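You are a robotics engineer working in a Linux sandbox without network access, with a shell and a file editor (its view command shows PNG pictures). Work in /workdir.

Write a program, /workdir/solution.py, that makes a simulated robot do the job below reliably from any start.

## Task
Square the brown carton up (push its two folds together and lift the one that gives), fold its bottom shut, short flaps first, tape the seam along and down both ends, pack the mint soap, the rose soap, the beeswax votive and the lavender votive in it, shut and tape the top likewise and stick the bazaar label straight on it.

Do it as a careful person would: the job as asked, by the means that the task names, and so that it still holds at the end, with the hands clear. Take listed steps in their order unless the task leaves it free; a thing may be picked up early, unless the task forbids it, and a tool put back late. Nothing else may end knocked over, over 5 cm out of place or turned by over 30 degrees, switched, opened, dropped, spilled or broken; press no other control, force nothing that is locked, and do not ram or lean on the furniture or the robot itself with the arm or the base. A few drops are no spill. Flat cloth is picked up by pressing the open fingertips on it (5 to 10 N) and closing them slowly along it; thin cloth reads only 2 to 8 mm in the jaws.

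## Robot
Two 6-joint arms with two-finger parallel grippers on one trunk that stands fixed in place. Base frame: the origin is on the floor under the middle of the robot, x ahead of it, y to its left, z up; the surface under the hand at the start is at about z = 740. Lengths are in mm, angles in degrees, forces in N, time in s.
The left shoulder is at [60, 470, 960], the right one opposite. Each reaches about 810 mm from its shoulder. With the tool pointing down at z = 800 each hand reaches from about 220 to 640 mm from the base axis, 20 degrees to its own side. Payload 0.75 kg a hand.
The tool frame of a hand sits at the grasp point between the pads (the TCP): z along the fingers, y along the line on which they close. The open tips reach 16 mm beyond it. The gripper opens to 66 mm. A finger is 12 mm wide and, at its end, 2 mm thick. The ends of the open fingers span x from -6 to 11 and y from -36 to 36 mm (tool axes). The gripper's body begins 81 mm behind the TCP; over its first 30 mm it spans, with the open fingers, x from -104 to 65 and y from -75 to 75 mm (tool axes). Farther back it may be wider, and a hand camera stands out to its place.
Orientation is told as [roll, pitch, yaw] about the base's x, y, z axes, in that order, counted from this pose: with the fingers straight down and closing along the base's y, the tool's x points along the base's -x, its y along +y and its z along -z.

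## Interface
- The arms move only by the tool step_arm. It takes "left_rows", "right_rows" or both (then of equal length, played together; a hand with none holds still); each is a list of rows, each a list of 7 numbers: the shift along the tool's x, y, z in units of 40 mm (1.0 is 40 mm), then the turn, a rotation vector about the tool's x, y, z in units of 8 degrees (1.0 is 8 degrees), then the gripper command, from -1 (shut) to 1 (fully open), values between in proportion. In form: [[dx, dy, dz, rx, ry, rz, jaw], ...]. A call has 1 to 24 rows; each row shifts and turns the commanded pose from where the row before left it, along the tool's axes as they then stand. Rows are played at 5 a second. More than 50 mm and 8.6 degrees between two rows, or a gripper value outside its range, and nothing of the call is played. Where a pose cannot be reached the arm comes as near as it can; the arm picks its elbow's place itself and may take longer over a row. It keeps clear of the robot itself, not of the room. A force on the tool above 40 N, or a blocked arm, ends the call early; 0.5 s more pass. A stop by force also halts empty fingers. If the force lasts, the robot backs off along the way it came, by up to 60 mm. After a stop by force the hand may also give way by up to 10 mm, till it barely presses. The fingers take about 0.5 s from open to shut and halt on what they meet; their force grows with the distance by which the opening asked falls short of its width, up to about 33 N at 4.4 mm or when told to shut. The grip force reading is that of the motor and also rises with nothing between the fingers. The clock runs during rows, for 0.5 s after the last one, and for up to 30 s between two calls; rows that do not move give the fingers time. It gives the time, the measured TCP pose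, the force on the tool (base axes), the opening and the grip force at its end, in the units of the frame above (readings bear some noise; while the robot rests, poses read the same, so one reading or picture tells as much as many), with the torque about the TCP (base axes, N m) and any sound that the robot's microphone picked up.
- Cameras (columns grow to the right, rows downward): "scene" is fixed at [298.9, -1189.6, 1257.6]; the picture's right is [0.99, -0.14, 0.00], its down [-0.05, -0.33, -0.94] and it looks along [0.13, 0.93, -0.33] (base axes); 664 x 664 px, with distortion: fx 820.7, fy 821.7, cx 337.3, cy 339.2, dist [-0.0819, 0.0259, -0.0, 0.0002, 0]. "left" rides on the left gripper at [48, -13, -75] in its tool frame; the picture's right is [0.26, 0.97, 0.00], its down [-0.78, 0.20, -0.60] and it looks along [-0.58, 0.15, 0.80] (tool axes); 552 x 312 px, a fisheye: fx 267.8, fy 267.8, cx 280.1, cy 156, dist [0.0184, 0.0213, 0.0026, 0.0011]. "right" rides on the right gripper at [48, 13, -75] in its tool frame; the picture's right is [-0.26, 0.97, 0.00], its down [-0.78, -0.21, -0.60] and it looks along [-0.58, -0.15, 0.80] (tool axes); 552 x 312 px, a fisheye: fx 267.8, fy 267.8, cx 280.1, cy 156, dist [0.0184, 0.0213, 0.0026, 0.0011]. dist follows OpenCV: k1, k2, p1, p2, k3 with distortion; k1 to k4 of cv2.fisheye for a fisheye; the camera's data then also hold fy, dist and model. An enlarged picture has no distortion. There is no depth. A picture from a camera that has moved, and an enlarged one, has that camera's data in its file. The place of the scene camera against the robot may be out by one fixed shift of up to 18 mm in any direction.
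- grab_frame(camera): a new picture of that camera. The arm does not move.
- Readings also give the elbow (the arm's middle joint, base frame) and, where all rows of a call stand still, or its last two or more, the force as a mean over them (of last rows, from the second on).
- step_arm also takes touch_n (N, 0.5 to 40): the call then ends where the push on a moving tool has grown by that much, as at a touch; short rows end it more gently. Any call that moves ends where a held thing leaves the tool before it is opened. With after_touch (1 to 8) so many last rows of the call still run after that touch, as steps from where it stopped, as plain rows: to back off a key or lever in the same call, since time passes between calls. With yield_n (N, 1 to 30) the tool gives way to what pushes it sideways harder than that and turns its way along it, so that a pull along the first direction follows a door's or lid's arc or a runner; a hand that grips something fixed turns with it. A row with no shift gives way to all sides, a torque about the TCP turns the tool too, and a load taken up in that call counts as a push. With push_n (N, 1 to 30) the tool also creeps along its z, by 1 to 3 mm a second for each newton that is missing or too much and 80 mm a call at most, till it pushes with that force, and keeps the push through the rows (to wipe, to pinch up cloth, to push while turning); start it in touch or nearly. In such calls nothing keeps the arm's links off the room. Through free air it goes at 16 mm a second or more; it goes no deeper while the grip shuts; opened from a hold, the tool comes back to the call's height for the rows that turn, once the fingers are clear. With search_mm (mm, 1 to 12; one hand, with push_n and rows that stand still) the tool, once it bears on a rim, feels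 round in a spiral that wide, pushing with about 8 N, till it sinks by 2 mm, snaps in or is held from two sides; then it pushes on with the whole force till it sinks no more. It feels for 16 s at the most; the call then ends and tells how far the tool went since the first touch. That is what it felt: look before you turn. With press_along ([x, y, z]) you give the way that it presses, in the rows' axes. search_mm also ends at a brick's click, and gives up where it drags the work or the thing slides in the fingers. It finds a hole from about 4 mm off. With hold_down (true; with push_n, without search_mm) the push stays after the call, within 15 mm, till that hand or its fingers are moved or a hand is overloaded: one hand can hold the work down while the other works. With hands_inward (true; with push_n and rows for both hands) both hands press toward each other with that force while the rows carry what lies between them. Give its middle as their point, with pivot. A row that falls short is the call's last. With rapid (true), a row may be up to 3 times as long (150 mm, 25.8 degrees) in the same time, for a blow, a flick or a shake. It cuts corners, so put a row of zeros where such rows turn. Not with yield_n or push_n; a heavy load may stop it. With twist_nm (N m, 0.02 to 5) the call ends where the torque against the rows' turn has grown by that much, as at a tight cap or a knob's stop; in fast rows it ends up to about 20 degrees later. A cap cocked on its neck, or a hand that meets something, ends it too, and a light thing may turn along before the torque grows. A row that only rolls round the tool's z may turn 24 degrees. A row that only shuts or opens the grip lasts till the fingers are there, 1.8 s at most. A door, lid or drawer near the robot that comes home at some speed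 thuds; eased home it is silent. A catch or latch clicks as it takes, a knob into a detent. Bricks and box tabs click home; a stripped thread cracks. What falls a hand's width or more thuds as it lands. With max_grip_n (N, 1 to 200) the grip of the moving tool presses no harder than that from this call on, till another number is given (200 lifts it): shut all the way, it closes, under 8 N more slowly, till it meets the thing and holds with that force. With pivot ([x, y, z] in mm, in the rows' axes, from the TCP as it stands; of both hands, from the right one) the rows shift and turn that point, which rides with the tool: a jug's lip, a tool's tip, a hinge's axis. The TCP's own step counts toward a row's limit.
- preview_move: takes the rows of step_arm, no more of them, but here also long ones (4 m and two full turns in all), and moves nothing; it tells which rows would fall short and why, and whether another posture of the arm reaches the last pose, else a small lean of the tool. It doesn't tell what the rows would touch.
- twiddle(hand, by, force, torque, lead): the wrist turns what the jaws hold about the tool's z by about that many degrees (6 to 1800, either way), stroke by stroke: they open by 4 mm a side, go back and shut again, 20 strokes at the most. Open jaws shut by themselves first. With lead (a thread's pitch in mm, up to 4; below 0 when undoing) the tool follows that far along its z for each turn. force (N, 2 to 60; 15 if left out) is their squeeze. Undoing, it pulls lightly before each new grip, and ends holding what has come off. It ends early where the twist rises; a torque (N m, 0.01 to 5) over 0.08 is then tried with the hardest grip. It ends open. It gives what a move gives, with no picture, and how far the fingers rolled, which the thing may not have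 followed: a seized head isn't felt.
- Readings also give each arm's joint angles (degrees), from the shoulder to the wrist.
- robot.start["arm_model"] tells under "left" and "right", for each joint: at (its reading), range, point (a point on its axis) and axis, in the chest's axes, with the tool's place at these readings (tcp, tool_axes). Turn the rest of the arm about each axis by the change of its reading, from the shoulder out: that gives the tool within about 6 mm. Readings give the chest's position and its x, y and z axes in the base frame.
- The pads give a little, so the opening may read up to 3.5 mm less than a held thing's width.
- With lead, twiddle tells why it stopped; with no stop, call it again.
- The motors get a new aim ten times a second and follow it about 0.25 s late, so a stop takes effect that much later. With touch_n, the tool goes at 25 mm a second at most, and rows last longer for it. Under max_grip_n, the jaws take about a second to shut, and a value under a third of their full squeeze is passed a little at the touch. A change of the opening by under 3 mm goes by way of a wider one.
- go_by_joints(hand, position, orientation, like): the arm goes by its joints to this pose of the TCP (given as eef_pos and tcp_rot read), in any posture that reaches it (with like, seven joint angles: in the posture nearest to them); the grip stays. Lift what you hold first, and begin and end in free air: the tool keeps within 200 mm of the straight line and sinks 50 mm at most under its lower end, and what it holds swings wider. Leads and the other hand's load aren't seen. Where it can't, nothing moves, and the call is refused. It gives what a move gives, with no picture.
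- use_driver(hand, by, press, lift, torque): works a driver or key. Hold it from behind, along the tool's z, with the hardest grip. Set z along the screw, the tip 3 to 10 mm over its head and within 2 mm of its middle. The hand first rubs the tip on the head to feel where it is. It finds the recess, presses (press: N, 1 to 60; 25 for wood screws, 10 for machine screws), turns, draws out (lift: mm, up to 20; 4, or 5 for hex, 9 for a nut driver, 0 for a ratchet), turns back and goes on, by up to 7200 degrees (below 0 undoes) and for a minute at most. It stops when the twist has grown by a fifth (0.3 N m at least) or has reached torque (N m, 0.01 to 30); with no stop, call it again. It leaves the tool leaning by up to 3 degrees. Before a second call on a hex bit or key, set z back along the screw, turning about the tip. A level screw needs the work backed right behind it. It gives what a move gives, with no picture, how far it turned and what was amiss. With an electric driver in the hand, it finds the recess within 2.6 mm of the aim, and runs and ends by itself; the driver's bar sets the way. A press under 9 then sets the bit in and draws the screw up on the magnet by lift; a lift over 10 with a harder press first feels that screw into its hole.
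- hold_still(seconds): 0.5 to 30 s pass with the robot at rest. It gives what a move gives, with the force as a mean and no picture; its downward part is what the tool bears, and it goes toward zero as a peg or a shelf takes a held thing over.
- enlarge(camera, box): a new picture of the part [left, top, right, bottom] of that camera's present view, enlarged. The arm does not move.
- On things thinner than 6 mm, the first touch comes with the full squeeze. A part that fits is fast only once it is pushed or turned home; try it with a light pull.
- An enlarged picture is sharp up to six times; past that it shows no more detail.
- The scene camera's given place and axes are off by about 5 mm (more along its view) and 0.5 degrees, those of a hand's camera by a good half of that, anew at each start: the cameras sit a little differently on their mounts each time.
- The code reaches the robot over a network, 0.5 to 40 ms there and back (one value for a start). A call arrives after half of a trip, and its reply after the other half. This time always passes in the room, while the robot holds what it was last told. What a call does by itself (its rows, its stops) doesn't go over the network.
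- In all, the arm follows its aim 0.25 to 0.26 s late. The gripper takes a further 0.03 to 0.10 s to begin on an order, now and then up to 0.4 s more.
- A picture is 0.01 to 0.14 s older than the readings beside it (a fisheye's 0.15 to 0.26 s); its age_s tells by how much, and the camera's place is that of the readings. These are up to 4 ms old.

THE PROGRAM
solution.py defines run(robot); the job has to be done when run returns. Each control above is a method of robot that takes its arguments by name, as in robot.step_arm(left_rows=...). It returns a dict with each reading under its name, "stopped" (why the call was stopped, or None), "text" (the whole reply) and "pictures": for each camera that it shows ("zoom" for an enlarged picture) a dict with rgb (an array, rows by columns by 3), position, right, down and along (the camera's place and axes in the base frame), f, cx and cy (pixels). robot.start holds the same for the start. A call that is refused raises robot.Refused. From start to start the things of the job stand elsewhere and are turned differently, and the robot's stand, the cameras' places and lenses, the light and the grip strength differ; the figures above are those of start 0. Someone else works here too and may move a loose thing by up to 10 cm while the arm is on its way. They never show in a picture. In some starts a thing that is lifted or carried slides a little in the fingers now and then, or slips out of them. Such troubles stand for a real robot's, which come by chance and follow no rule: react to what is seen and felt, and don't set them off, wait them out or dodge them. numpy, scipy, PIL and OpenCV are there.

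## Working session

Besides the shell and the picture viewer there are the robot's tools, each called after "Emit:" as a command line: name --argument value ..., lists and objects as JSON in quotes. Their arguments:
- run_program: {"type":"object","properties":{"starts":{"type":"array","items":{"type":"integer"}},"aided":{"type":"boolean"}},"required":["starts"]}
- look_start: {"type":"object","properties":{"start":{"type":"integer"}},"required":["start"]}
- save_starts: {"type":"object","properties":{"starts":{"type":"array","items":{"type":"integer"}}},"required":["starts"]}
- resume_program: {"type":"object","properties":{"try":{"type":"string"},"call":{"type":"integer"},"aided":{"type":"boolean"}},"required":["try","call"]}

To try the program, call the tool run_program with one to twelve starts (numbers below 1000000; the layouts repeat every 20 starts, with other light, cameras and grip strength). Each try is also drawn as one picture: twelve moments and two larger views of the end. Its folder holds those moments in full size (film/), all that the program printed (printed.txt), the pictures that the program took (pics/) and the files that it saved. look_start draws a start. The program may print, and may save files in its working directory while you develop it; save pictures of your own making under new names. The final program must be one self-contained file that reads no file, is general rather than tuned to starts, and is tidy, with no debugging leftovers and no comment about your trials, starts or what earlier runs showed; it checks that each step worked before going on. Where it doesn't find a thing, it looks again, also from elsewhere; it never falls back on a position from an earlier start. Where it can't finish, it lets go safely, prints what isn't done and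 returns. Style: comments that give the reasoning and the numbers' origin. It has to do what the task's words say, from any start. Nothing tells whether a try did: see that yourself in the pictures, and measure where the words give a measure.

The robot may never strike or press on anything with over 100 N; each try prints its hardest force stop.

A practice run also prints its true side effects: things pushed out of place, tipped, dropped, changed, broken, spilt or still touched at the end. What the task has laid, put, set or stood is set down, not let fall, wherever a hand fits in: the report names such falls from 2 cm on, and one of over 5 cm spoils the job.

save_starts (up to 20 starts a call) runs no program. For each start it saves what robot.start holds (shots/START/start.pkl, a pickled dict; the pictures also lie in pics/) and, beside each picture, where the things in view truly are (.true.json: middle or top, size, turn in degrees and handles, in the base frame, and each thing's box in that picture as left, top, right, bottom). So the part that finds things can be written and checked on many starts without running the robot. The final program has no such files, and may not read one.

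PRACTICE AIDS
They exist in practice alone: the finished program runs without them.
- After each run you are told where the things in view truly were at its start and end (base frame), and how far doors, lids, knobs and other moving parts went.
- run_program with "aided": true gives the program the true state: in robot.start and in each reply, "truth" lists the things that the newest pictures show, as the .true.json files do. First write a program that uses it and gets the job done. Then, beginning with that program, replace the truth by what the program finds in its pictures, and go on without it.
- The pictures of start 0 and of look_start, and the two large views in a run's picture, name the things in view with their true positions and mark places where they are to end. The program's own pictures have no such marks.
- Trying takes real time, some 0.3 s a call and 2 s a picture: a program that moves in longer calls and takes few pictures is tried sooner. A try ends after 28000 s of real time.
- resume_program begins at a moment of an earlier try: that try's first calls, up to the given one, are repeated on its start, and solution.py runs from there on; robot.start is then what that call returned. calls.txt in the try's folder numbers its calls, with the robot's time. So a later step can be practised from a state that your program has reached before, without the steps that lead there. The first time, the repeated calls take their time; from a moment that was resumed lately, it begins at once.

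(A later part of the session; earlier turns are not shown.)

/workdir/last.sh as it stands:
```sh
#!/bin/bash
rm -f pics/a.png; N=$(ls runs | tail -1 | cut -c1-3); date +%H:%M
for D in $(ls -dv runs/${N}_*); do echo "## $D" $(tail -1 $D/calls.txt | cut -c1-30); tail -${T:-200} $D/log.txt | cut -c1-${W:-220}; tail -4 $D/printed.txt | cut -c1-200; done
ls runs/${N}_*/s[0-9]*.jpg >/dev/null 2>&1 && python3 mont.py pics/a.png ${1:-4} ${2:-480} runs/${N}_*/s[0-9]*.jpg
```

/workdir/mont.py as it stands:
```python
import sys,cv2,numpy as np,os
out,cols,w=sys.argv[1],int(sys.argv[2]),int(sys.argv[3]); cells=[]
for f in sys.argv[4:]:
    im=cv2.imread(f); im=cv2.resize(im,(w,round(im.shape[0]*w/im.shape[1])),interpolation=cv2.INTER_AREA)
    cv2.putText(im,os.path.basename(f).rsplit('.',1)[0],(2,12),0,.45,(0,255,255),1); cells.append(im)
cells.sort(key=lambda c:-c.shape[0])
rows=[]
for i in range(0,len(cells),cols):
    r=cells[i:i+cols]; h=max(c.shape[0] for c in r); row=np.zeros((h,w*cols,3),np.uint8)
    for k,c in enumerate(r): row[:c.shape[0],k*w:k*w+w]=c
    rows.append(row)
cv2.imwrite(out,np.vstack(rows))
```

```bash
cd /workdir; W=170 T=60 ./last.sh 5 380
```

```text
01:24
## runs/079_start0 176 421.1 s enlarge
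   [79] see [507.  20. -97.  81.] 0.89 297
[79] t=175 square the carton | inside nan -98.0 tilt nan walls [80.8, 80.8, 99.2] bottom [0.4, -0.0, 0.0, 0.0] top [0.0, -0.0, 0.1, 0.0]
   [92] see [ 395. -197.  133.   80.    0.   -1.    2.   -0.] 0.88 233
   [105] see [ 402. -224.  127.   84.   35.   -3.    2.    0.] 0.89 256
   [114] see [ 396. -215.  125.   87.   97.   -4.    2.    1.] 0.89 254
   [124] see [ 379. -195.  125.   87.   90.   -3.   12.    1.] 0.72 223
   [135] see [ 400. -223.  125.   87.   89.   -4.   26.    1.] 0.82 222
   [145] see [ 383. -204.  124.   87.   88.   -3.   33.    1.] 0.67 212
   [147] see [ 382. -204.  124.   88.   88.   -4.   34.   -1.] 0.7 293
   [155] see [ 353. -152.  124.   87.   89.   -6.   33.    1.] 0.77 261
   [166] see [ 341. -130.  123.   88.   88.   -7.   35.    0.] 0.73 255
   [174] see [315. -78. 123.  88.  94.  -6.  35.  -1.] 0.73 267
[174] TROUBLE fold the bottom's short flaps a short flap does not stay down
## runs/079_start2 223 451.2 s enlarge
   [53] left set the beeswax votive down: gap 26 worth 9 az -75 lean 28
   [66] left reach the left fold: gap 2 worth -8 az -78 lean 37
   [101] see [ 533.  -16. -110.   81.] 0.85 251
[101] t=199 square the carton | inside nan -110.0 tilt nan walls [80.1, 80.1, 99.9] bottom [0.0, -0.0, 0.0, 0.0] top [0.0, -0.0, 0.2, 0.0]
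   [112] see [ 391. -195.  133.   79.    4.   -0.    1.   -2.] 0.9 262
   [125] see [ 396. -219.  128.   84.   36.   -2.    1.   -1.] 0.88 271
   [133] see [ 393. -217.  127.   84.  149.   -2.    2.   -1.] 0.91 285
   [143] see [ 385. -190.  123.   87.  121.   -2.   32.   -1.] 0.78 262
   [153] see [ 370. -166.  122.   87.  123.   -2.   32.   -1.] 0.76 262
   [162] see [ 357. -147.  122.   87.  125.   -2.   34.   -1.] 0.79 287
   [171] see [ 368. -158.  120.   88.   90.   -6.   92.   -2.] 0.72 259
[171] t=356 fold the bottom's short flaps | inside nan -61.0 tilt nan walls [87.4, 87.4, 92.6] bottom [91.7, 94.8, -1.4, -1.3] top [-0.0, -0.0, 0.2, 1.0]
   [184] see [ 397. -196.  134.   88.   90.   -5.   92.   -2.] 0.73 230
   [209] see [ 350. -249.  151.   88.   91.  100.   93.   -4.] 0.81 133
  [221] STOP stopped in row 1 (left hand): the force on the tool passed its limit at 40 N (th
[221] TROUBLE shut and tape the bottom the left hand was stopped: stopped in row 1 (left hand): the force on the tool passed its limit at 40 N (the readings are from afte
## runs/079_start5 240 533.9 s enlarge
   [61] right set the beeswax votive down: gap 29 worth 9 az 15 lean 28
   [77] left reach the left fold: gap 2 worth 1 az -92 lean 32
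   [106] see [444. -50. -93.  81.] 0.83 271
[106] t=222 square the carton | inside nan -93.0 tilt nan walls [80.3, 80.3, 99.7] bottom [0.0, -0.0, 0.1, 0.0] top [1.3, -0.0, 0.1, 0.0]
   [119] see [ 387. -194.  134.   79.    5.    0.    1.   -3.] 0.84 232
   [130] see [ 398. -224.  127.   84.   34.   -2.    0.   -2.] 0.83 242
   [140] see [ 406. -245.  125.   85.   36.   -2.    0.   -3.] 0.81 240
   [147] see [ 397. -237.  122.   87.  107.   -2.    1.   -2.] 0.85 235
   [157] see [ 388. -212.  122.   87.  101.   -2.   11.   -2.] 0.79 236
   [168] see [ 374. -191.  123.   87.   91.   -5.   49.   -2.] 0.73 252
   [177] see [ 385. -202.  122.   88.   91.   -5.   92.   -2.] 0.7 220
[177] t=392 fold the bottom's short flaps | inside nan -58.0 tilt nan walls [87.4, 87.4, 92.6] bottom [92.4, 94.1, -1.4, -1.3] top [1.2, -0.0, 0.6, 1.0]
   [193] see [ 400. -196.  133.   88.   91.   -5.   92.   -2.] 0.72 227
   [217] see [ 332. -257.  131.   92.   93.   94.   92.    2.] 0.79 112
   [234] see [ 375. -204.  125.   92.   93.   94.   92.   90.] 0.33 40
   [236] see [ 371. -207.  128.   89.   94.   94.   92.   91.] 0.33 76
   [238] see [ 316. -254.  125.   86.   93.   79.   91.   82.] 0.37 118
[238] TROUBLE shut and tape the bottom the carton is not seen standing
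## runs/079_start9 700 1360.9 s enlarge
   [53] left set the lavender votive down: gap 12 worth 9 az -150 lean 28
   [98] see [ 356. -112.  -89.   79.] 0.8 181
[98] t=199 square the carton | inside nan -89.0 tilt nan walls [79.2, 79.2, 100.8] bottom [0.0, -0.0, 0.2, 0.0] top [0.0, -0.0, 0.2, 0.0]
   [110] see [ 392. -198.  133.   78.    7.    1.    1.   -3.] 0.9 260
   [122] see [ 397. -230.  125.   84.   32.   -2.    0.   -2.] 0.82 240
   [132] see [ 404. -246.  123.   85.   37.   -1.    0.   -2.] 0.83 247
   [140] see [ 396. -239.  119.   87.  106.   -1.    1.   -2.] 0.92 241
   [151] see [ 385. -213.  118.   87.   86.   -1.   33.   -1.] 0.8 258
   [160] see [ 374. -189.  117.   87.   86.   -1.   35.   -1.] 0.79 263
  [163] STOP stopped in row 18 (right hand): the held thing left the tool; the commanded pose
   [168] see [ 385. -205.  116.   88.   86.   -5.   93.   -2.] 0.71 237
[168] t=364 fold the bottom's short flaps | inside nan -64.0 tilt nan walls [87.4, 87.4, 92.6] bottom [87.2, 94.8, -1.4, -1.3] top [-0.0, 0.0, 0.1, 1.1]
   [186] see [ 403. -195.  133.   88.   86.   -5.   94.   -3.] 0.72 231
   [212] see [ 363. -253.  146.   87.   87.   56.   94.   10.] 0.71 135
   [217] see [ 368. -239.  148.   87.   88.   34.   94.   -3.] 0.85 241
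   [235] see [ 400. -192.  136.   88.   88.   30.   91.   -3.] 0.8 230
   [261] see [ 397. -197.  137.   89.   93.   91.   89.   -1.] 0.89 195
   [278] see [ 394. -200.  138.   88.   93.   87.   89.   91.] 0.96 108
    [310] press_wall 13.0 0
  [329] heard snap
    [340] press_wall -14.25 0
    [343] lay_strip False 
   [367] see [ 399. -192.  138.   88.   93.   86.   89.   88.] 0.82 175
[367] t=706 shut and tape the bottom | inside nan -42.0 tilt nan walls [87.4, 87.4, 92.6] bottom [90.6, 91.9, 90.3, 90.4] top [-0.0, 0.0, 1.7, 2.0]
   [370] left turn the carton over: gap 2 worth -4 az -42 lean 72
   [390] see [ 402. -196.  132.   93.    0.   -2.    0.   -2.] 0.85 205
   [419] see [ 349. -237.  132.   91.    2.  -13.   -1.  -28.] 0.78 172
   [421] left spread the long flaps: gap -1 worth -10 az -40 lean 50
   [444] see [ 341. -242.  131.   92.    2.  -23.   -1.  -31.] 0.75 183
[444] t=856 spread the top's long flaps | inside nan -49.0 tilt nan walls [87.4, 87.4, 92.6] bottom [89.9, 89.9, 90.2, 90.1] top [-0.0, 0.0, -26.2, -21.9]
   [453] right set the mint soap down: gap 6 worth -18 az 67 lean 26
   [472] see [ 345. -238.  131.   93.    1.  -23.   -0.  -31.] 0.76 188
   [482] left set the rose soap down: gap 16 worth 7 az -105 lean 28
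   [509] right set the rose soap down: gap 9 worth 5 az -121 lean 26
   [529] see [ 344. -237.  131.   92.    1.  -23.   -1.  -30.] 0.75 206
   [539] right set the beeswax votive down: gap 0 worth -16 az 6 lean 26
   [558] see [ 349. -232.  131.   93.    0.  -23.   -0.  -30.] 0.78 201
   [566] right set the lavender votive down: gap 1 worth -2 az -164 lean 26
   [588] see [ 345. -237.  132.   91.    5.  -22.   -1.  -30.] 0.77 194
[588] t=1110 pack the lavender votive | inside nan -48.0 tilt nan walls [87.4, 87.4, 92.6] bottom [89.7, 89.7, 90.0, 90.0] top [-0.0, 0.0, -26.1, -21.8]
   [602] see [ 354. -242.  132.   92.   17.  -22.   -1.  -30.] 0.8 218
   [612] see [ 335. -223.  131.   92.   39.  -22.   -2.  -30.] 0.86 248
  [617] STOP stopped in row 14 (right hand): the held thing left the tool; the commanded pose
   [622] see [ 334. -221.  130.   92.   88.  -23.   -1.  -30.] 0.83 199
   [635] see [ 327. -215.  129.   93.   87.  -23.   17.  -31.] 0.79 252
   [647] see [ 319. -204.  129.   93.   88.  -23.   51.  -26.] 0.82 234
   [658] see [ 324. -208.  129.   93.   89.  -23.   87.  -29.] 0.84 202
[658] t=1268 fold the top's short flaps | inside nan -51.0 tilt nan walls [87.4, 87.4, 92.6] bottom [89.7, 89.7, 90.0, 90.0] top [89.5, 89.4, -26.1, -21.8]
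   [661] left shift the carton: gap -36 worth -111 az -51 lean 72
   [683] see [ 324. -209.  129.   93.   92.  -22.   88.  -29.] 0.87 212
   [685] left shift the carton: gap -36 worth -110 az -51 lean 72
[699] TROUBLE shut and tape the top the left arm stays short of [ 320.  240. 1090.]
## runs/079_start12 489 937.0 s enlarge
   [84] see [454.  17. -91.  80.] 0.88 269
[84] t=194 square the carton | inside nan -91.0 tilt nan walls [80.1, 80.1, 99.9] bottom [0.0, -0.0, 0.0, 0.0] top [0.0, -0.0, 0.1, 0.0]
   [96] see [ 387. -194.  133.   80.    3.    1.   -1.   -3.] 0.9 253
   [107] see [ 392. -221.  125.   84.   37.   -1.   -0.   -3.] 0.84 247
   [115] see [ 386. -215.  121.   87.  109.   -1.    1.   -3.] 0.9 249
   [126] see [ 377. -195.  121.   87.  103.   -4.   36.   -3.] 0.77 248
   [136] see [ 389. -210.  119.   88.   94.   -4.   93.   -3.] 0.74 234
[136] t=312 fold the bottom's short flaps | inside nan -60.0 tilt nan walls [87.4, 87.4, 92.6] bottom [94.7, 94.7, -1.4, -1.3] top [-0.0, -0.0, 0.0, 1.0]
   [154] see [ 403. -199.  133.   87.   94.   -4.   94.   -3.] 0.8 259
   [179] see [ 411. -189.  129.   89.   90.   90.   89.    0.] 0.94 154
   [195] see [ 412. -194.  130.   87.   90.   85.   89.   89.] 0.94 100
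    [227] press_wall 14.25 0
  [251] heard snap, rip
    [256] press_wall -14.25 1
  [258] heard snap
    [259] lay_strip False 
   [282] see [ 417. -190.  130.   88.   90.   84.   89.   89.] 0.68 145
   [284] see [ 417. -191.  130.   87.   91.   89.   89.   88.] 0.94 249
[284] t=577 shut and tape the bottom | inside nan -49.0 tilt nan walls [87.4, 87.4, 92.6] bottom [92.5, 90.7, 90.3, 90.3] top [-0.0, -0.0, 1.8, 1.7]
   [303] see [ 402. -198.  133.   93.   -0.   -1.   -1.   -1.] 0.8 183
   [330] see [ 358. -233.  135.   92.    0.  -11.   -2.  -26.] 0.82 186
   [353] see [ 319. -268.  137.   92.    1.  -21.   -2.  -31.] 0.85 175
[353] t=719 spread the top's long flaps | inside nan -43.0 tilt nan walls [87.4, 87.4, 92.6] bottom [89.9, 89.9, 90.2, 90.1] top [-0.0, -0.0, -26.0, -21.2]
   [362] left set the mint soap down: gap 15 worth 9 az -105 lean 28
   [387] right set the mint soap down: gap 7 worth -12 az 73 lean 26
   [406] see [ 319. -270.  137.   93.    1.  -20.   -1.  -32.] 0.78 201
   [415] left set the rose soap down: gap 15 worth 9 az -105 lean 28
   [437] right set the rose soap down: gap 9 worth 5 az -115 lean 26
   [461] see [ 326. -271.  137.   93.    1.  -21.   -1.  -31.] 0.81 208
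   [470] right set the beeswax votive down: gap 2 worth -21 az 12 lean 30
   [488] see [ 326. -270.  138.   92.    3.  -21.   -1.  -31.] 0.81 205
[488] TROUBLE pack the lavender votive no way is found to move the lavender votive
```

```bash
cd /workdir; ls; wc -l fin/*.py; ls runs | tail -12
```

```text
__pycache__
all.py
an.py
dev.py
dry.py
ed.py
exp.py
fin
fl.py
flib.py
fp.py
gunx.py
last.sh
lay.py
layouts.pkl
lb.py
lib.py
mk.sh
mont.py
pics
pk.py
runs
shots
solution.py
sq.py
src
start0
tp.py
ut.py
x0.py
x1.py
   160 fin/01kin.py
    98 fin/02room.py
   254 fin/03see.py
   301 fin/04arm.py
   158 fin/05things.py
   169 fin/06find.py
   153 fin/07goods.py
   272 fin/08open.py
   174 fin/09flaps.py
   183 fin/10tape.py
    85 fin/11pack.py
    81 fin/12label.py
    18 fin/13job.py
  2106 total
074_start2
074_start5
074_start9
075_start9
076_start9
077_start9
078_start9
079_start0
079_start12
079_start2
079_start5
079_start9
```

```bash
cd /workdir; cat fin/01*.py fin/02*.py fin/03*.py
```

```text
"""Makes up the brown carton, packs it, tapes it and labels it.

The hand cameras first measure the arms' own errors against the flat carton. From then on every step is
planned from a fresh look, done, and checked by sight, sound or feel before the next one begins.
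Lengths are in mm, angles in degrees, forces in N.
"""
import copy
import math
import re
from collections import namedtuple
from itertools import product

import cv2
import numpy as np
from scipy.spatial.transform import Rotation


class Trouble(Exception):
    """A step that cannot go on; the message tells what was seen or felt."""


# ---------------------------------------------------------------- geometry

X, Y, Z = np.eye(3)
NIL = np.zeros(3)
DOWN = np.diag([-1.0, 1.0, -1.0])      # the tool's axes at roll = pitch = yaw = 0
SIDE = {"left": 1.0, "right": -1.0}


def vec(*values):
    return np.array(values, float)


def norm(v):
    return np.linalg.norm(v, axis=-1)


def unit(v):
    return v / norm(v)


def sind(deg):
    return math.sin(math.radians(deg))


def cosd(deg):
    return math.cos(math.radians(deg))


def wrap(deg, period=360.0):
    return (deg + period / 2) % period - period / 2


def heading(deg):
    return vec(cosd(deg), sind(deg), 0)


def azimuth(v):
    return np.degrees(np.arctan2(v[..., 1], v[..., 0]))


def level(p, z):
    return vec(p[0], p[1], z)


def from_rotvec(v):
    return cv2.Rodrigues(np.radians(v))[0]


def rotvec(R):
    return np.degrees(Rotation.from_matrix(R).as_rotvec() if np.trace(R) < 0 else cv2.Rodrigues(R)[0].ravel())


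def turn(axis, deg):
    """The rotation about a unit axis; a stack of them for an array of angles."""
    if np.isscalar(deg):
        return from_rotvec(axis * deg)
    x, y, z = axis
    K, a = np.array([[0, -z, y], [z, 0, -x], [-y, x, 0]]), np.radians(deg)[..., None, None]
    return np.eye(3) + np.sin(a) * K + (1 - np.cos(a)) * (K @ K)


def aim(az, lean, roll=0.0):
    """Tool axes with the fingers leaning from straight down toward azimuth az, then rolled.

    Unrolled, the jaws close level, with the small camera below and the big bracket on top.
    """
    return turn(Z, az) @ turn(Y, -lean) @ DOWN @ turn(Z, roll)


def tcp(tip, R):
    """The tool's place when the middle of the fingertips is at tip."""
    return tip - R[:, 2] * 16


# ---------------------------------------------------------------- the arms' kinematics

# Link lengths and joint ranges as arm_model gives them.
UPPER, UPPER_BEND, FORE, HAND = math.hypot(60, 300), math.degrees(math.atan2(60, 300)), 300.0, 199.8
Q_LOW, Q_HIGH = vec(-175, -104, 2, -175, -105, -175), vec(175, 70, 178, 175, 126, 175)
FLANGE = turn(Y, -90) @ DOWN


def shoulder(hand):
    return vec(60, 470 * SIDE[hand], 960)


def chain(hand, q):
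    """The elbow, the wrist, the six joint axes and the tool's axes, for one posture or a stack of them."""
    s, (q1, q2, q3, q4, q5, q6) = -SIDE[hand], np.transpose(q)
    R1 = turn(Z, s * q1)
    elbow = shoulder(hand) + R1 @ turn(Y, q2) @ vec(60, 0, 300)
    R3 = R1 @ turn(Y, q2 + q3 - 90)
    R5 = R3 @ turn(X, s * q4) @ turn(Y, q5)
    axes = s * R1 @ Z, R1 @ Y, R1 @ Y, s * R3 @ X, R5 @ Y, s * R5 @ X
    return elbow, elbow + R3 @ X * FORE, axes, R5 @ turn(X, s * q6) @ FLANGE


def tool_pose(hand, q):
    _, wrist, _, R = chain(hand, q)
    return wrist + R @ Z * HAND, R


def postures(hand, p, R):
    """Joint angles (elbow up) for both ways of the wrist, for one pose or a stack; NaN out of reach."""
    s = -SIDE[hand]
    w = p - R @ Z * HAND - shoulder(hand)
    d = norm(w)
    d = np.where((60 < d) & (d < UPPER + FORE), d, np.nan)
    rise = np.degrees(np.arcsin(w @ Z / d))
    at_shoulder = np.degrees(np.arccos((UPPER ** 2 + d * d - FORE ** 2) / (2 * UPPER * d)))
    at_elbow = np.degrees(np.arccos((UPPER ** 2 + FORE ** 2 - d * d) / (2 * UPPER * FORE)))
    q1, q2, q3 = azimuth(w), 90 - rise - at_shoulder - UPPER_BEND, 180 - at_elbow + UPPER_BEND
    M = turn(Y, np.asarray(90 - q2 - q3)) @ turn(Z, -q1) @ R @ FLANGE.T
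    q5 = np.degrees(np.arccos(np.clip(M[..., 0, 0], -1, 1)))
    q4, q6 = np.degrees([np.arctan2(M[..., 1, 0], -M[..., 2, 0]), np.arctan2(M[..., 0, 1], M[..., 0, 2])])
    return np.array([np.transpose([s * q1, q2, q3, s * q4, q5, s * q6]),
                     np.transpose([s * q1, q2, q3, s * wrap(q4 + 180), -q5, s * wrap(q6 + 180)])])


def nearest_posture(hand, p, R, like):
    found = [q for q in postures(hand, p, R) if np.all(q > Q_LOW + 1) and np.all(q < Q_HIGH - 1)]
    return min(found, key=lambda q: np.abs(q - like).sum(), default=None)


def follow(hand, way):
    """(strain, postures) of the easier way of the wrist along straight legs; strain is inf if neither does."""
    places, axes = [way[0].p[None]], [way[0].R[None]]
    for a, b in zip(way, way[1:]):
        v = rotvec(a.R.T @ b.R)
        t = np.linspace(0, 1, math.ceil(max(norm(b.p - a.p) / 25, norm(v) / 8, 0.1)) + 1)[1:]
        places.append(a.p + (b.p - a.p) * t[:, None])
        axes.append(a.R @ turn(v / max(norm(v), 1e-9), norm(v) * t))
    best = (math.inf, None)
    for qs in postures(hand, np.concatenate(places), np.concatenate(axes)):
        if np.all((qs > Q_LOW + 6) & (qs < Q_HIGH - 6)) and np.all(np.abs(np.diff(qs, axis=0)) < 40):
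            # A stretched elbow and a straight wrist are where the arm follows worst.
            strain = max((45 - qs[:, 2].min()) / 15, (28 - np.abs(qs[:, 4]).min()) / 15, 0.2 * (qs[0, 4] < 0))
            best = min(best, (strain, qs), key=lambda found: found[0])
    return best


# ---------------------------------------------------------------- keeping clear of things

Box = namedtuple("Box", "p R half round", defaults=(False,))      # a round one is a cylinder about its z
TABLE_Z = 740.0


def block(centre, yaw, size, is_round=False):
    return Box(vec(*centre), turn(Z, yaw), vec(*size) / 2, is_round)


def moved(boxes, p, R):
    return [box._replace(p=p + R @ box.p, R=R @ box.R) for box in boxes]


def box_gaps(box, points):
    d = np.abs((points - box.p) @ box.R)
    if box.round:
        d = np.stack([norm(d[..., :2]), 0 * d[..., 0], d[..., 2]], -1)
    d = d - box.half
    return norm(np.maximum(d, 0)) + np.minimum(d.max(-1), 0)


def hand_balls(hand, jaw):
    """Balls (x, y, z, radius) in the tool's frame that cover the hand, as measured on enlarged pictures."""
    balls = [(48, -13 * SIDE[hand], -75, 18), (-55, 0, -128, 20), (-92, 9, -114, 21), (-92, -9, -114, 21),
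             (0, 0, -130, 35), (0, 0, -165, 33), (0, 0, -200, 38)]
    for s in (-1, 1):
        y = jaw / 2
        balls += [(2, s * (y + 1), 10, 6), (2, s * (y + 4), -6, 11), (0, s * (y + 5), -72, 16)]
        for x in (-1, 1):
            balls += [(7 * x, s * (y + 10), -28, 12), (16 * x, s * (y + 13), -52, 14),
                      (18 * x, s * 20, -96, 18), (12 * x, s * 58, -96, 18)]
    return np.array(balls, float)


def arm_balls(hand, qs, carried):
    """Centres and radii of the balls round a forearm, its hand and what that carries, for a stack of postures."""
    elbow, wrist, _, R = chain(hand, np.atleast_2d(qs))
    on_hand = (wrist + R @ Z * HAND)[:, None] + carried[:, :3] @ R.transpose(0, 2, 1)
    on_arm = elbow[:, None] + (wrist - elbow)[:, None] * np.arange(7)[:, None] / 7
    return np.concatenate([on_hand, on_arm], 1), np.concatenate([carried[:, 3], np.full(7, 36.0)])


class Room(dict):
    """The things to keep clear of, as lists of boxes by name."""

    def __init__(self):
        # The robot's own stand ends 172 ahead of its middle and is 833 high.
        super().__init__(table=[block((600, 0, TABLE_Z - 200), 0, (2000, 3000, 400))],
                         stand=[block((-128, 0, 633), 0, (600, 1400, 400))])

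    def gaps(self, hand, qs, carried, other=None, skip=()):
        """The least gap to each thing (and to the other arm's balls), for each posture."""
        points, radii = arm_balls(hand, qs, carried)
        found = {name: np.min([(box_gaps(box, points) - radii).min(1) for box in boxes], 0)
                 for name, boxes in self.items() if not name.startswith(tuple(skip))}
        if other is not None:
            found["other arm"] = (norm(points[:, :, None] - other[0]) - radii[:, None] - other[1]).min((1, 2))
        return found

    def route(self, hand, start, goal, carried, other, margin=28.0):
        """Postures to pass through from start to goal with that margin, which dwindles only near the ends."""
        weight = vec(1, 1, 0.8, 0.3, 0.45, 0.25)      # about how far each joint moves the hand
        ends = np.array([start, goal])
        at_ends = np.array(list(self.gaps(hand, ends, carried, other).values()))
        end_points = arm_balls(hand, ends, carried)[0]

        def free(qs):
            gaps = np.array(list(self.gaps(hand, qs, carried, other).values()))
            away = norm(arm_balls(hand, qs, carried)[0][:, None] - end_points).max(-1)
            return np.all(gaps >= np.minimum(margin, (at_ends[:, None] - 3 + 0.15 * away).min(-1)), axis=0)

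        def length(*qs):
            return sum(norm((b - a) * weight) for a, b in zip(qs, qs[1:]))

        def joined(a, b):
            return free(np.linspace(a, b, int(length(a, b) / 1.5) + 2)).all()

        if joined(start, goal):
            return [goal]
        rng = np.random.default_rng(0)
        for spread in (10, 20, 35):
            vias = start + (goal - start) * rng.uniform(-0.1, 1.1, (300, 1)).clip(0, 1)
            vias = np.clip(vias + rng.normal(0, spread, (300, 6)), Q_LOW + 8, Q_HIGH - 8)
            vias = vias[vias[:, 2] > 30]
            firsts, lasts = [], []
            for q in sorted(vias[free(vias)], key=lambda via: length(start, via, goal))[:80]:
                reached, leads_on = joined(start, q), joined(q, goal)
                if reached and leads_on:
                    return [q, goal]
                firsts += [q] * int(reached)
                lasts += [q] * int(leads_on)
            for a, b in sorted(product(firsts, lasts), key=lambda pair: length(start, *pair, goal))[:80]:
                if joined(a, b):
                    return [a, b, goal]
        return None


# ---------------------------------------------------------------- pictures

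# Hue, saturation and the play in hue of each colour, once the table's grey is made neutral.
COLOURS = {"card": (34, 0.43, 15), "green": (130, 0.26, 35), "pink": (338, 0.24, 24), "yellow": (48, 0.68, 14),
           "violet": (270, 0.30, 28), "red": (2, 0.62, 14), "tape": (30, 0.72, 9)}


def ramp(x, low, high):
    return np.clip((x - low) / (high - low), 0, 1)


class View:
    """A hand camera's fisheye picture: turns points of the base frame into pixels, and pixels into colours."""

    def __init__(self, picture, hand, read_p, read_R, read_q):
        self.hand, self.read = hand, (read_p, read_R, read_q)
        u, _, vt = np.linalg.svd(np.column_stack([picture["right"], picture["down"], picture["along"]]))
        self.p, self.R = vec(*picture["position"]), u @ vt
        self.mount = read_R.T @ (self.p - read_p), read_R.T @ self.R
        self.f, self.c = vec(picture["f"], picture["fy"]), vec(picture["cx"], picture["cy"])
        self.k = picture["dist"]
        self.rgb = np.ascontiguousarray(picture["rgb"])
        # The nearly grey parts, mostly the table, tell the colour cast and the exposure.
        some = self.rgb[::4, ::4].reshape(-1, 3).astype(np.float32)
        some = some[(some.max(1) > 90) & (some.max(1) < 245) & (some.min(1) > 0.85 * some.max(1))]
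        grey = np.median(some, 0) if len(some) > 200 else np.float32([170, 170, 170])
        self.hsv = cv2.split(cv2.cvtColor(self.rgb / grey, cv2.COLOR_RGB2HSV))
        self.blind = np.zeros(self.rgb.shape[:2], bool)
        self.maps = {}

    def corrected(self, errors):
        """The same picture, from where the camera truly was if its arm has those errors."""
        view = copy.copy(self)
        p, R = errors.true_pose(self.hand, *self.read)
        view.p, view.R = p + R @ (self.mount[0] + errors.camera), R @ from_rotvec(errors.tilt) @ self.mount[1]
        return view

    def pixels(self, points):
        c = (points - self.p) @ self.R
        r = np.maximum(norm(c[..., :2]), 1e-9)
        a = np.minimum(np.arctan2(r, c[..., 2]), 1.5)
        a = a * np.polyval([*self.k[::-1], 1], a * a)
        return c[..., :2] * (a / r)[..., None] * self.f + self.c

    def hide(self, centres, radii):
        """Marks the robot's own black parts, which lie within those balls, as telling nothing."""
        cover = np.zeros(self.blind.shape, np.uint8)
        for pixel, distance, radius in zip(self.pixels(centres), norm(centres - self.p), radii + 9):
            if distance > radius:
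                cv2.circle(cover, pixel.astype(int), int(self.f[0] * math.asin(radius / distance)), 1, -1)
        _, s, v = self.hsv
        black = cover & ((v < 0.22) | (v < 0.62) & (s < 0.27))
        self.blind |= cv2.dilate(black, np.ones((3, 3))) > 0

    def colour(self, name):
        """How well each pixel matches a colour, from 0 to 1; NaN where the robot is in the way."""
        if name not in self.maps:
            h, s, v = self.hsv
            if name == "black":
                match = ramp(v, 0.85, 0.5) * ramp(s, 0.45, 0.3)
            elif name == "white":
                match = ramp(v, 0.6, 1.35) * ramp(s, 0.3, 0.15)
            elif name == "shade":      # no match, but the brightness, in which a step of 8 % makes an edge
                match = 2.5 * np.log(v + 0.05)
            elif name == "table":
                match = ramp(np.abs(v - 1), 0.45, 0.3) * ramp(s, 0.15, 0.09)
            else:
                hue, saturation, play = COLOURS[name]
                match = ramp(s / saturation, 0.25, 0.85) * np.exp(-(wrap(h - hue) / play) ** 4) * ramp(v, 0.12, 0.25)
                if name in ("green", "pink"):
                    match = self.with_glare(match * ramp(s, 0.6, 0.5))
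            self.maps[name] = np.where(self.blind, np.nan, match).astype(np.float32)
        return self.maps[name]

    def with_glare(self, match):
        """Glare bleaches a soap's top, which still belongs to the coloured sides that it adjoins."""
        glare = ((self.rgb.max(2) > 250) | (self.hsv[2] > 1.35)) & (self.hsv[1] < 0.22)
        count, labels, stats, _ = cv2.connectedComponentsWithStats(np.uint8(glare))
        border = np.bincount(labels[cv2.dilate(np.uint8(match > 0.5), np.ones((3, 3))) > 0], minlength=count)
        adjoins = (border > np.sqrt(stats[:, cv2.CC_STAT_AREA])) & (np.arange(count) > 0)
        return np.maximum(match, adjoins[labels])

    def sample(self, name, points):
        """That colour's match at a grid of points."""
        return sample(self.colour(name), self.pixels(points))


def sample(image, pixels):
    pixels = pixels.astype(np.float32)
    return cv2.remap(image, pixels[..., 0], pixels[..., 1], cv2.INTER_LINEAR, borderValue=math.nan)


# ---------------------------------------------------------------- fitting outlines to pictures

SQUARE = np.array([(1, 1), (-1, 1), (-1, -1), (1, -1)], float)
CIRCLE = np.array([(cosd(a), sind(a)) for a in np.arange(0, 360, 22.5)]) * 1.01
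Fit = namedtuple("Fit", "x share count doubt")


def faces(box):
    """A box's cross-section, and the normals and distances of its faces: the sides, then top and bottom."""
    corners = (CIRCLE if box.round else SQUARE) * box.half[:2]
    normals = np.cross(np.roll(corners, -1, 0) @ [X, Y] - corners @ [X, Y], Z)
    normals /= norm(normals)[:, None]
    return corners, np.vstack([normals, Z, -Z]), np.r_[(normals[:, :2] * corners).sum(1), box.half[2], box.half[2]]


def first_hit(boxes, eye, points):
    """Where the lines from the eye through the points first meet a box: 1 is at the point, inf is nowhere."""
    found = np.full(points.shape[:-1], np.inf)
    for box in boxes:
        _, normals, distances = faces(box)
        rate = (points - eye) @ box.R @ normals.T
        t = (distances - normals @ box.R.T @ (eye - box.p)) / np.where(np.abs(rate) < 1e-9, 1e-9, rate)
        enter, leave = np.where(rate < 0, t, 0).max(-1), np.where(rate > 0, t, np.inf).min(-1)
        found = np.where(enter < leave, np.minimum(found, enter), found)
    return found


def placed(boxes, index, local):
    places, axes = np.array([box.p for box in boxes]), np.array([box.R for box in boxes])
    return places[index] + np.einsum("nij,nj->ni", axes[index], local)


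def outline(view, boxes, screens=(), inner=False, pitch=6.0):
    """Points about pitch pixels apart on the outline of the boxes, where no screen hides it.

    With inner, they lie instead on the edges at which one box stands in front of another.
    Gives each point's box, its place in that box's frame, and the outward direction in the picture.
    """
    index, local, along = [np.zeros(0, int)], [np.zeros((0, 3))], [np.zeros((0, 3))]
    for i, box in enumerate(boxes):
        corners, normals, distances = faces(box)
        facing = normals @ box.R.T @ (view.p - box.p) > distances
        sides, step = facing[:-2], pitch * norm(view.p - box.p) / view.f[0]
        top, bottom = (corners @ [X, Y] + Z * z for z in (box.half[2], -box.half[2]))
        # An edge is on the outline where just one of its two faces is turned to the camera.
        seen = np.r_[sides != facing[-2], sides != facing[-1], sides != np.roll(sides, 1)]
        starts = np.vstack([top, bottom, bottom])[seen]
        runs = np.vstack([np.roll(top, -1, 0), np.roll(bottom, -1, 0), top])[seen] - starts
        counts = (norm(runs) / step + 0.75).astype(int)
        edge = np.repeat(np.arange(len(runs)), counts)
        t = (np.arange(len(edge)) - (np.cumsum(counts) - counts)[edge] + 0.5) / counts[edge]
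        index.append(np.full(len(edge), i))
        local.append(starts[edge] + runs[edge] * t[:, None])
        along.append(runs[edge] @ box.R.T)
    index, local, along = map(np.concatenate, (index, local, along))
    points = placed(boxes, index, local)
    sight = points - view.p
    out = np.cross(along, sight)      # one pixel outward
    out *= (np.sign((out * (points - placed(boxes, index, 0 * local))).sum(1))
            * norm(sight) / view.f[0] / np.maximum(norm(out), 1e-9))[:, None]
    beside = first_hit(boxes, view.p, points + out * vec(0.4, 3)[:, None, None])
    keep = (np.isfinite(beside) & (beside > 1 + 10 / norm(sight)) if inner else np.isinf(beside)).all(0)
    keep &= (first_hit(screens, view.p, points + out * vec(-3, 3)[:, None, None]) > 0.99).all(0)
    keep &= sight @ view.R[:, 2] > 0.3 * norm(sight)
    pixels = view.pixels(points)
    normal = (view.pixels(points + along / 100) - pixels)[:, ::-1] * (1, -1)
    normal *= (np.sign(((view.pixels(points + out) - pixels) * normal).sum(1)) / np.maximum(norm(normal), 1e-9))[:, None]
    return index[keep], local[keep], normal[keep]


def edges(image, pixels, normals, reach, either_way):
    """How far out along each normal the image drops most steeply, and by how much (NaN where it is hidden)."""
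    steps, n = np.arange(-reach - 3, reach + 4), 2 * reach + 1
    values = sample(image, pixels[:, None] + normals[:, None] * steps[:, None])
    drop = sum(w * (values[:, 3 - k:3 - k + n] - values[:, 3 + k:3 + k + n]) for k, w in ((1, 0.4), (2, 0.4), (3, 0.2)))
    hidden, drop = np.isnan(drop[:, reach]), np.nan_to_num(np.tanh(np.abs(drop)) if either_way else drop)
    best = np.argmax(drop * (1 - 0.5 * (steps[3:-3] / (reach + 1)) ** 2), 1).clip(1, n - 2)
    a, b, c = (drop[np.arange(len(drop)), best + k] for k in (-1, 0, 1))
    return best - reach + np.clip((c - a) / np.maximum(2 * (2 * b - a - c), 1e-6), -1, 1), np.where(hidden, np.nan, b)


def fit(model, guess, spread, reaches=(24, 24, 12, 12, 6, 6, 3, 3), start=None):
    """Moves the parameters till the model's outlines lie on the edges of their colours.

    model(parameters) lists (view, colour, boxes, screens); spread is how far each parameter may well lie from
    the guess. Each pass seeks edges within its reach in pixels. Also gives the share of the visible outline
    that ends on an edge, the number of such points, and each parameter's standard error.
    """
    guess, spread = vec(*guess), vec(*spread)
    x = vec(*(guess if start is None else start))
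    for reach in reaches:
        marks, visible = {}, 0
        for i, (view, colour, boxes, screens) in enumerate(model(x)):
            index, local, normal = outline(view, boxes, screens, colour == "shade")
            if len(index):
                pixels = view.pixels(placed(boxes, index, local))
                offset, drop = edges(view.colour(colour), pixels, normal, reach, colour == "shade")
                good = drop > 0.2
                visible += np.isfinite(drop).sum()
                if good.any():
                    marks[i] = [a[good] for a in (index, local, normal, (pixels * normal).sum(1) + offset, drop)]
        if not marks:
            return Fit(x, 0.0, 0, spread)

        def misses(parameters):
            parts = model(parameters)
            return np.concatenate([(parts[i][0].pixels(placed(parts[i][2], index, local)) * normal).sum(1) - goal
                                   for i, (index, local, normal, goal, _) in marks.items()])

        miss, strength = misses(x), ramp(np.concatenate([mark[4] for mark in marks.values()]), 0, 0.6)
        slope = np.column_stack([(misses(x + nudge) - miss) * 50 for nudge in np.diag(spread / 50)])
        step = np.zeros(len(x))
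        for scale in reach * vec(1, 0.6, 0.4, 0.3, 0.3):
            # Far misses count little; and as neighbours err together, each counts as good to half the reach.
            weight = strength / (1 + ((miss + slope @ step) / scale) ** 2) ** 2 / (reach / 2) ** 2
            firmness = slope.T @ (slope * weight[:, None]) + np.eye(len(x))
            step = -np.linalg.solve(firmness, slope.T @ (weight * miss) + (x - guess) / spread)
        x = x + step * spread
    count = int((np.abs(miss + slope @ step) < 1.5).sum())
    return Fit(x, min(1.0, count / max(visible, 1)), count, np.sqrt(np.diag(np.linalg.inv(firmness))) * spread)


CELL = 5.0      # the maps of the table, over all that the arms can reach, have cells this wide
CELLS = np.stack(np.meshgrid(np.arange(150, 850, CELL), np.arange(-800, 500, CELL), indexing="ij"), -1) @ [X, Y]


def chart(views, colour, z):
    """A map of where the views show a colour at height z, and of where they show anything."""
    total, seen = np.zeros((2, *CELLS.shape[:2]), np.float32)
    for view in views:
        match = view.sample(colour, CELLS + Z * z)
        # Near, steep views count most.
        weight = np.isfinite(match) * ((view.p[2] - z) / norm(CELLS + Z * z - view.p) ** 2 * 300) ** 3
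        total += weight * np.nan_to_num(match)
        seen += weight
    return total / (seen + 1e-3), seen / (seen + 1e-3)


def search(views, parts, yaws, near=None, within=150.0):
    """(score, x, y, yaw) where coloured parts, given about the origin, best match the table's maps.

    A part scores by how much more of its colour lies on it than in a 20 mm band round it.
    """
    span = CELL * np.arange(-50, 51)
    grid = np.stack(np.meshgrid(span, span, indexing="ij"), -1) @ [X, Y]
    heights = [np.mean([box.p[2] + np.abs(box.R[2]) @ box.half for box in boxes]) for _, boxes, _ in parts]
    maps = [chart(views, colour, z) for (colour, _, _), z in zip(parts, heights)]
    allowed = True if near is None else norm(CELLS - level(near, 0)) < within
    best = (-math.inf, 0.0, 0.0, 0.0)
    for yaw in yaws:
        score = 0.0
        for (_, boxes, _), (match, seen) in zip(parts, maps):
            gaps = np.min([box_gaps(box, grid + Z * box.p[2]) for box in moved(boxes, NIL, turn(Z, yaw))], 0)
            for sign, stencil in ((1, gaps < 1), (-1, (gaps > 5) & (gaps < 25))):
                sums = [cv2.filter2D(a, -1, np.float32(stencil / stencil.sum()), borderType=cv2.BORDER_CONSTANT)
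                        for a in (match, seen)]
                score = score + (sign * sums[0] - 0.3 * (1 - sums[1])) / len(parts)
        cell = np.unravel_index(np.argmax(np.where(allowed, score, -9)), score.shape)
        best = max(best, (float(score[cell]), *CELLS[cell][:2], float(yaw)))
    return best
```

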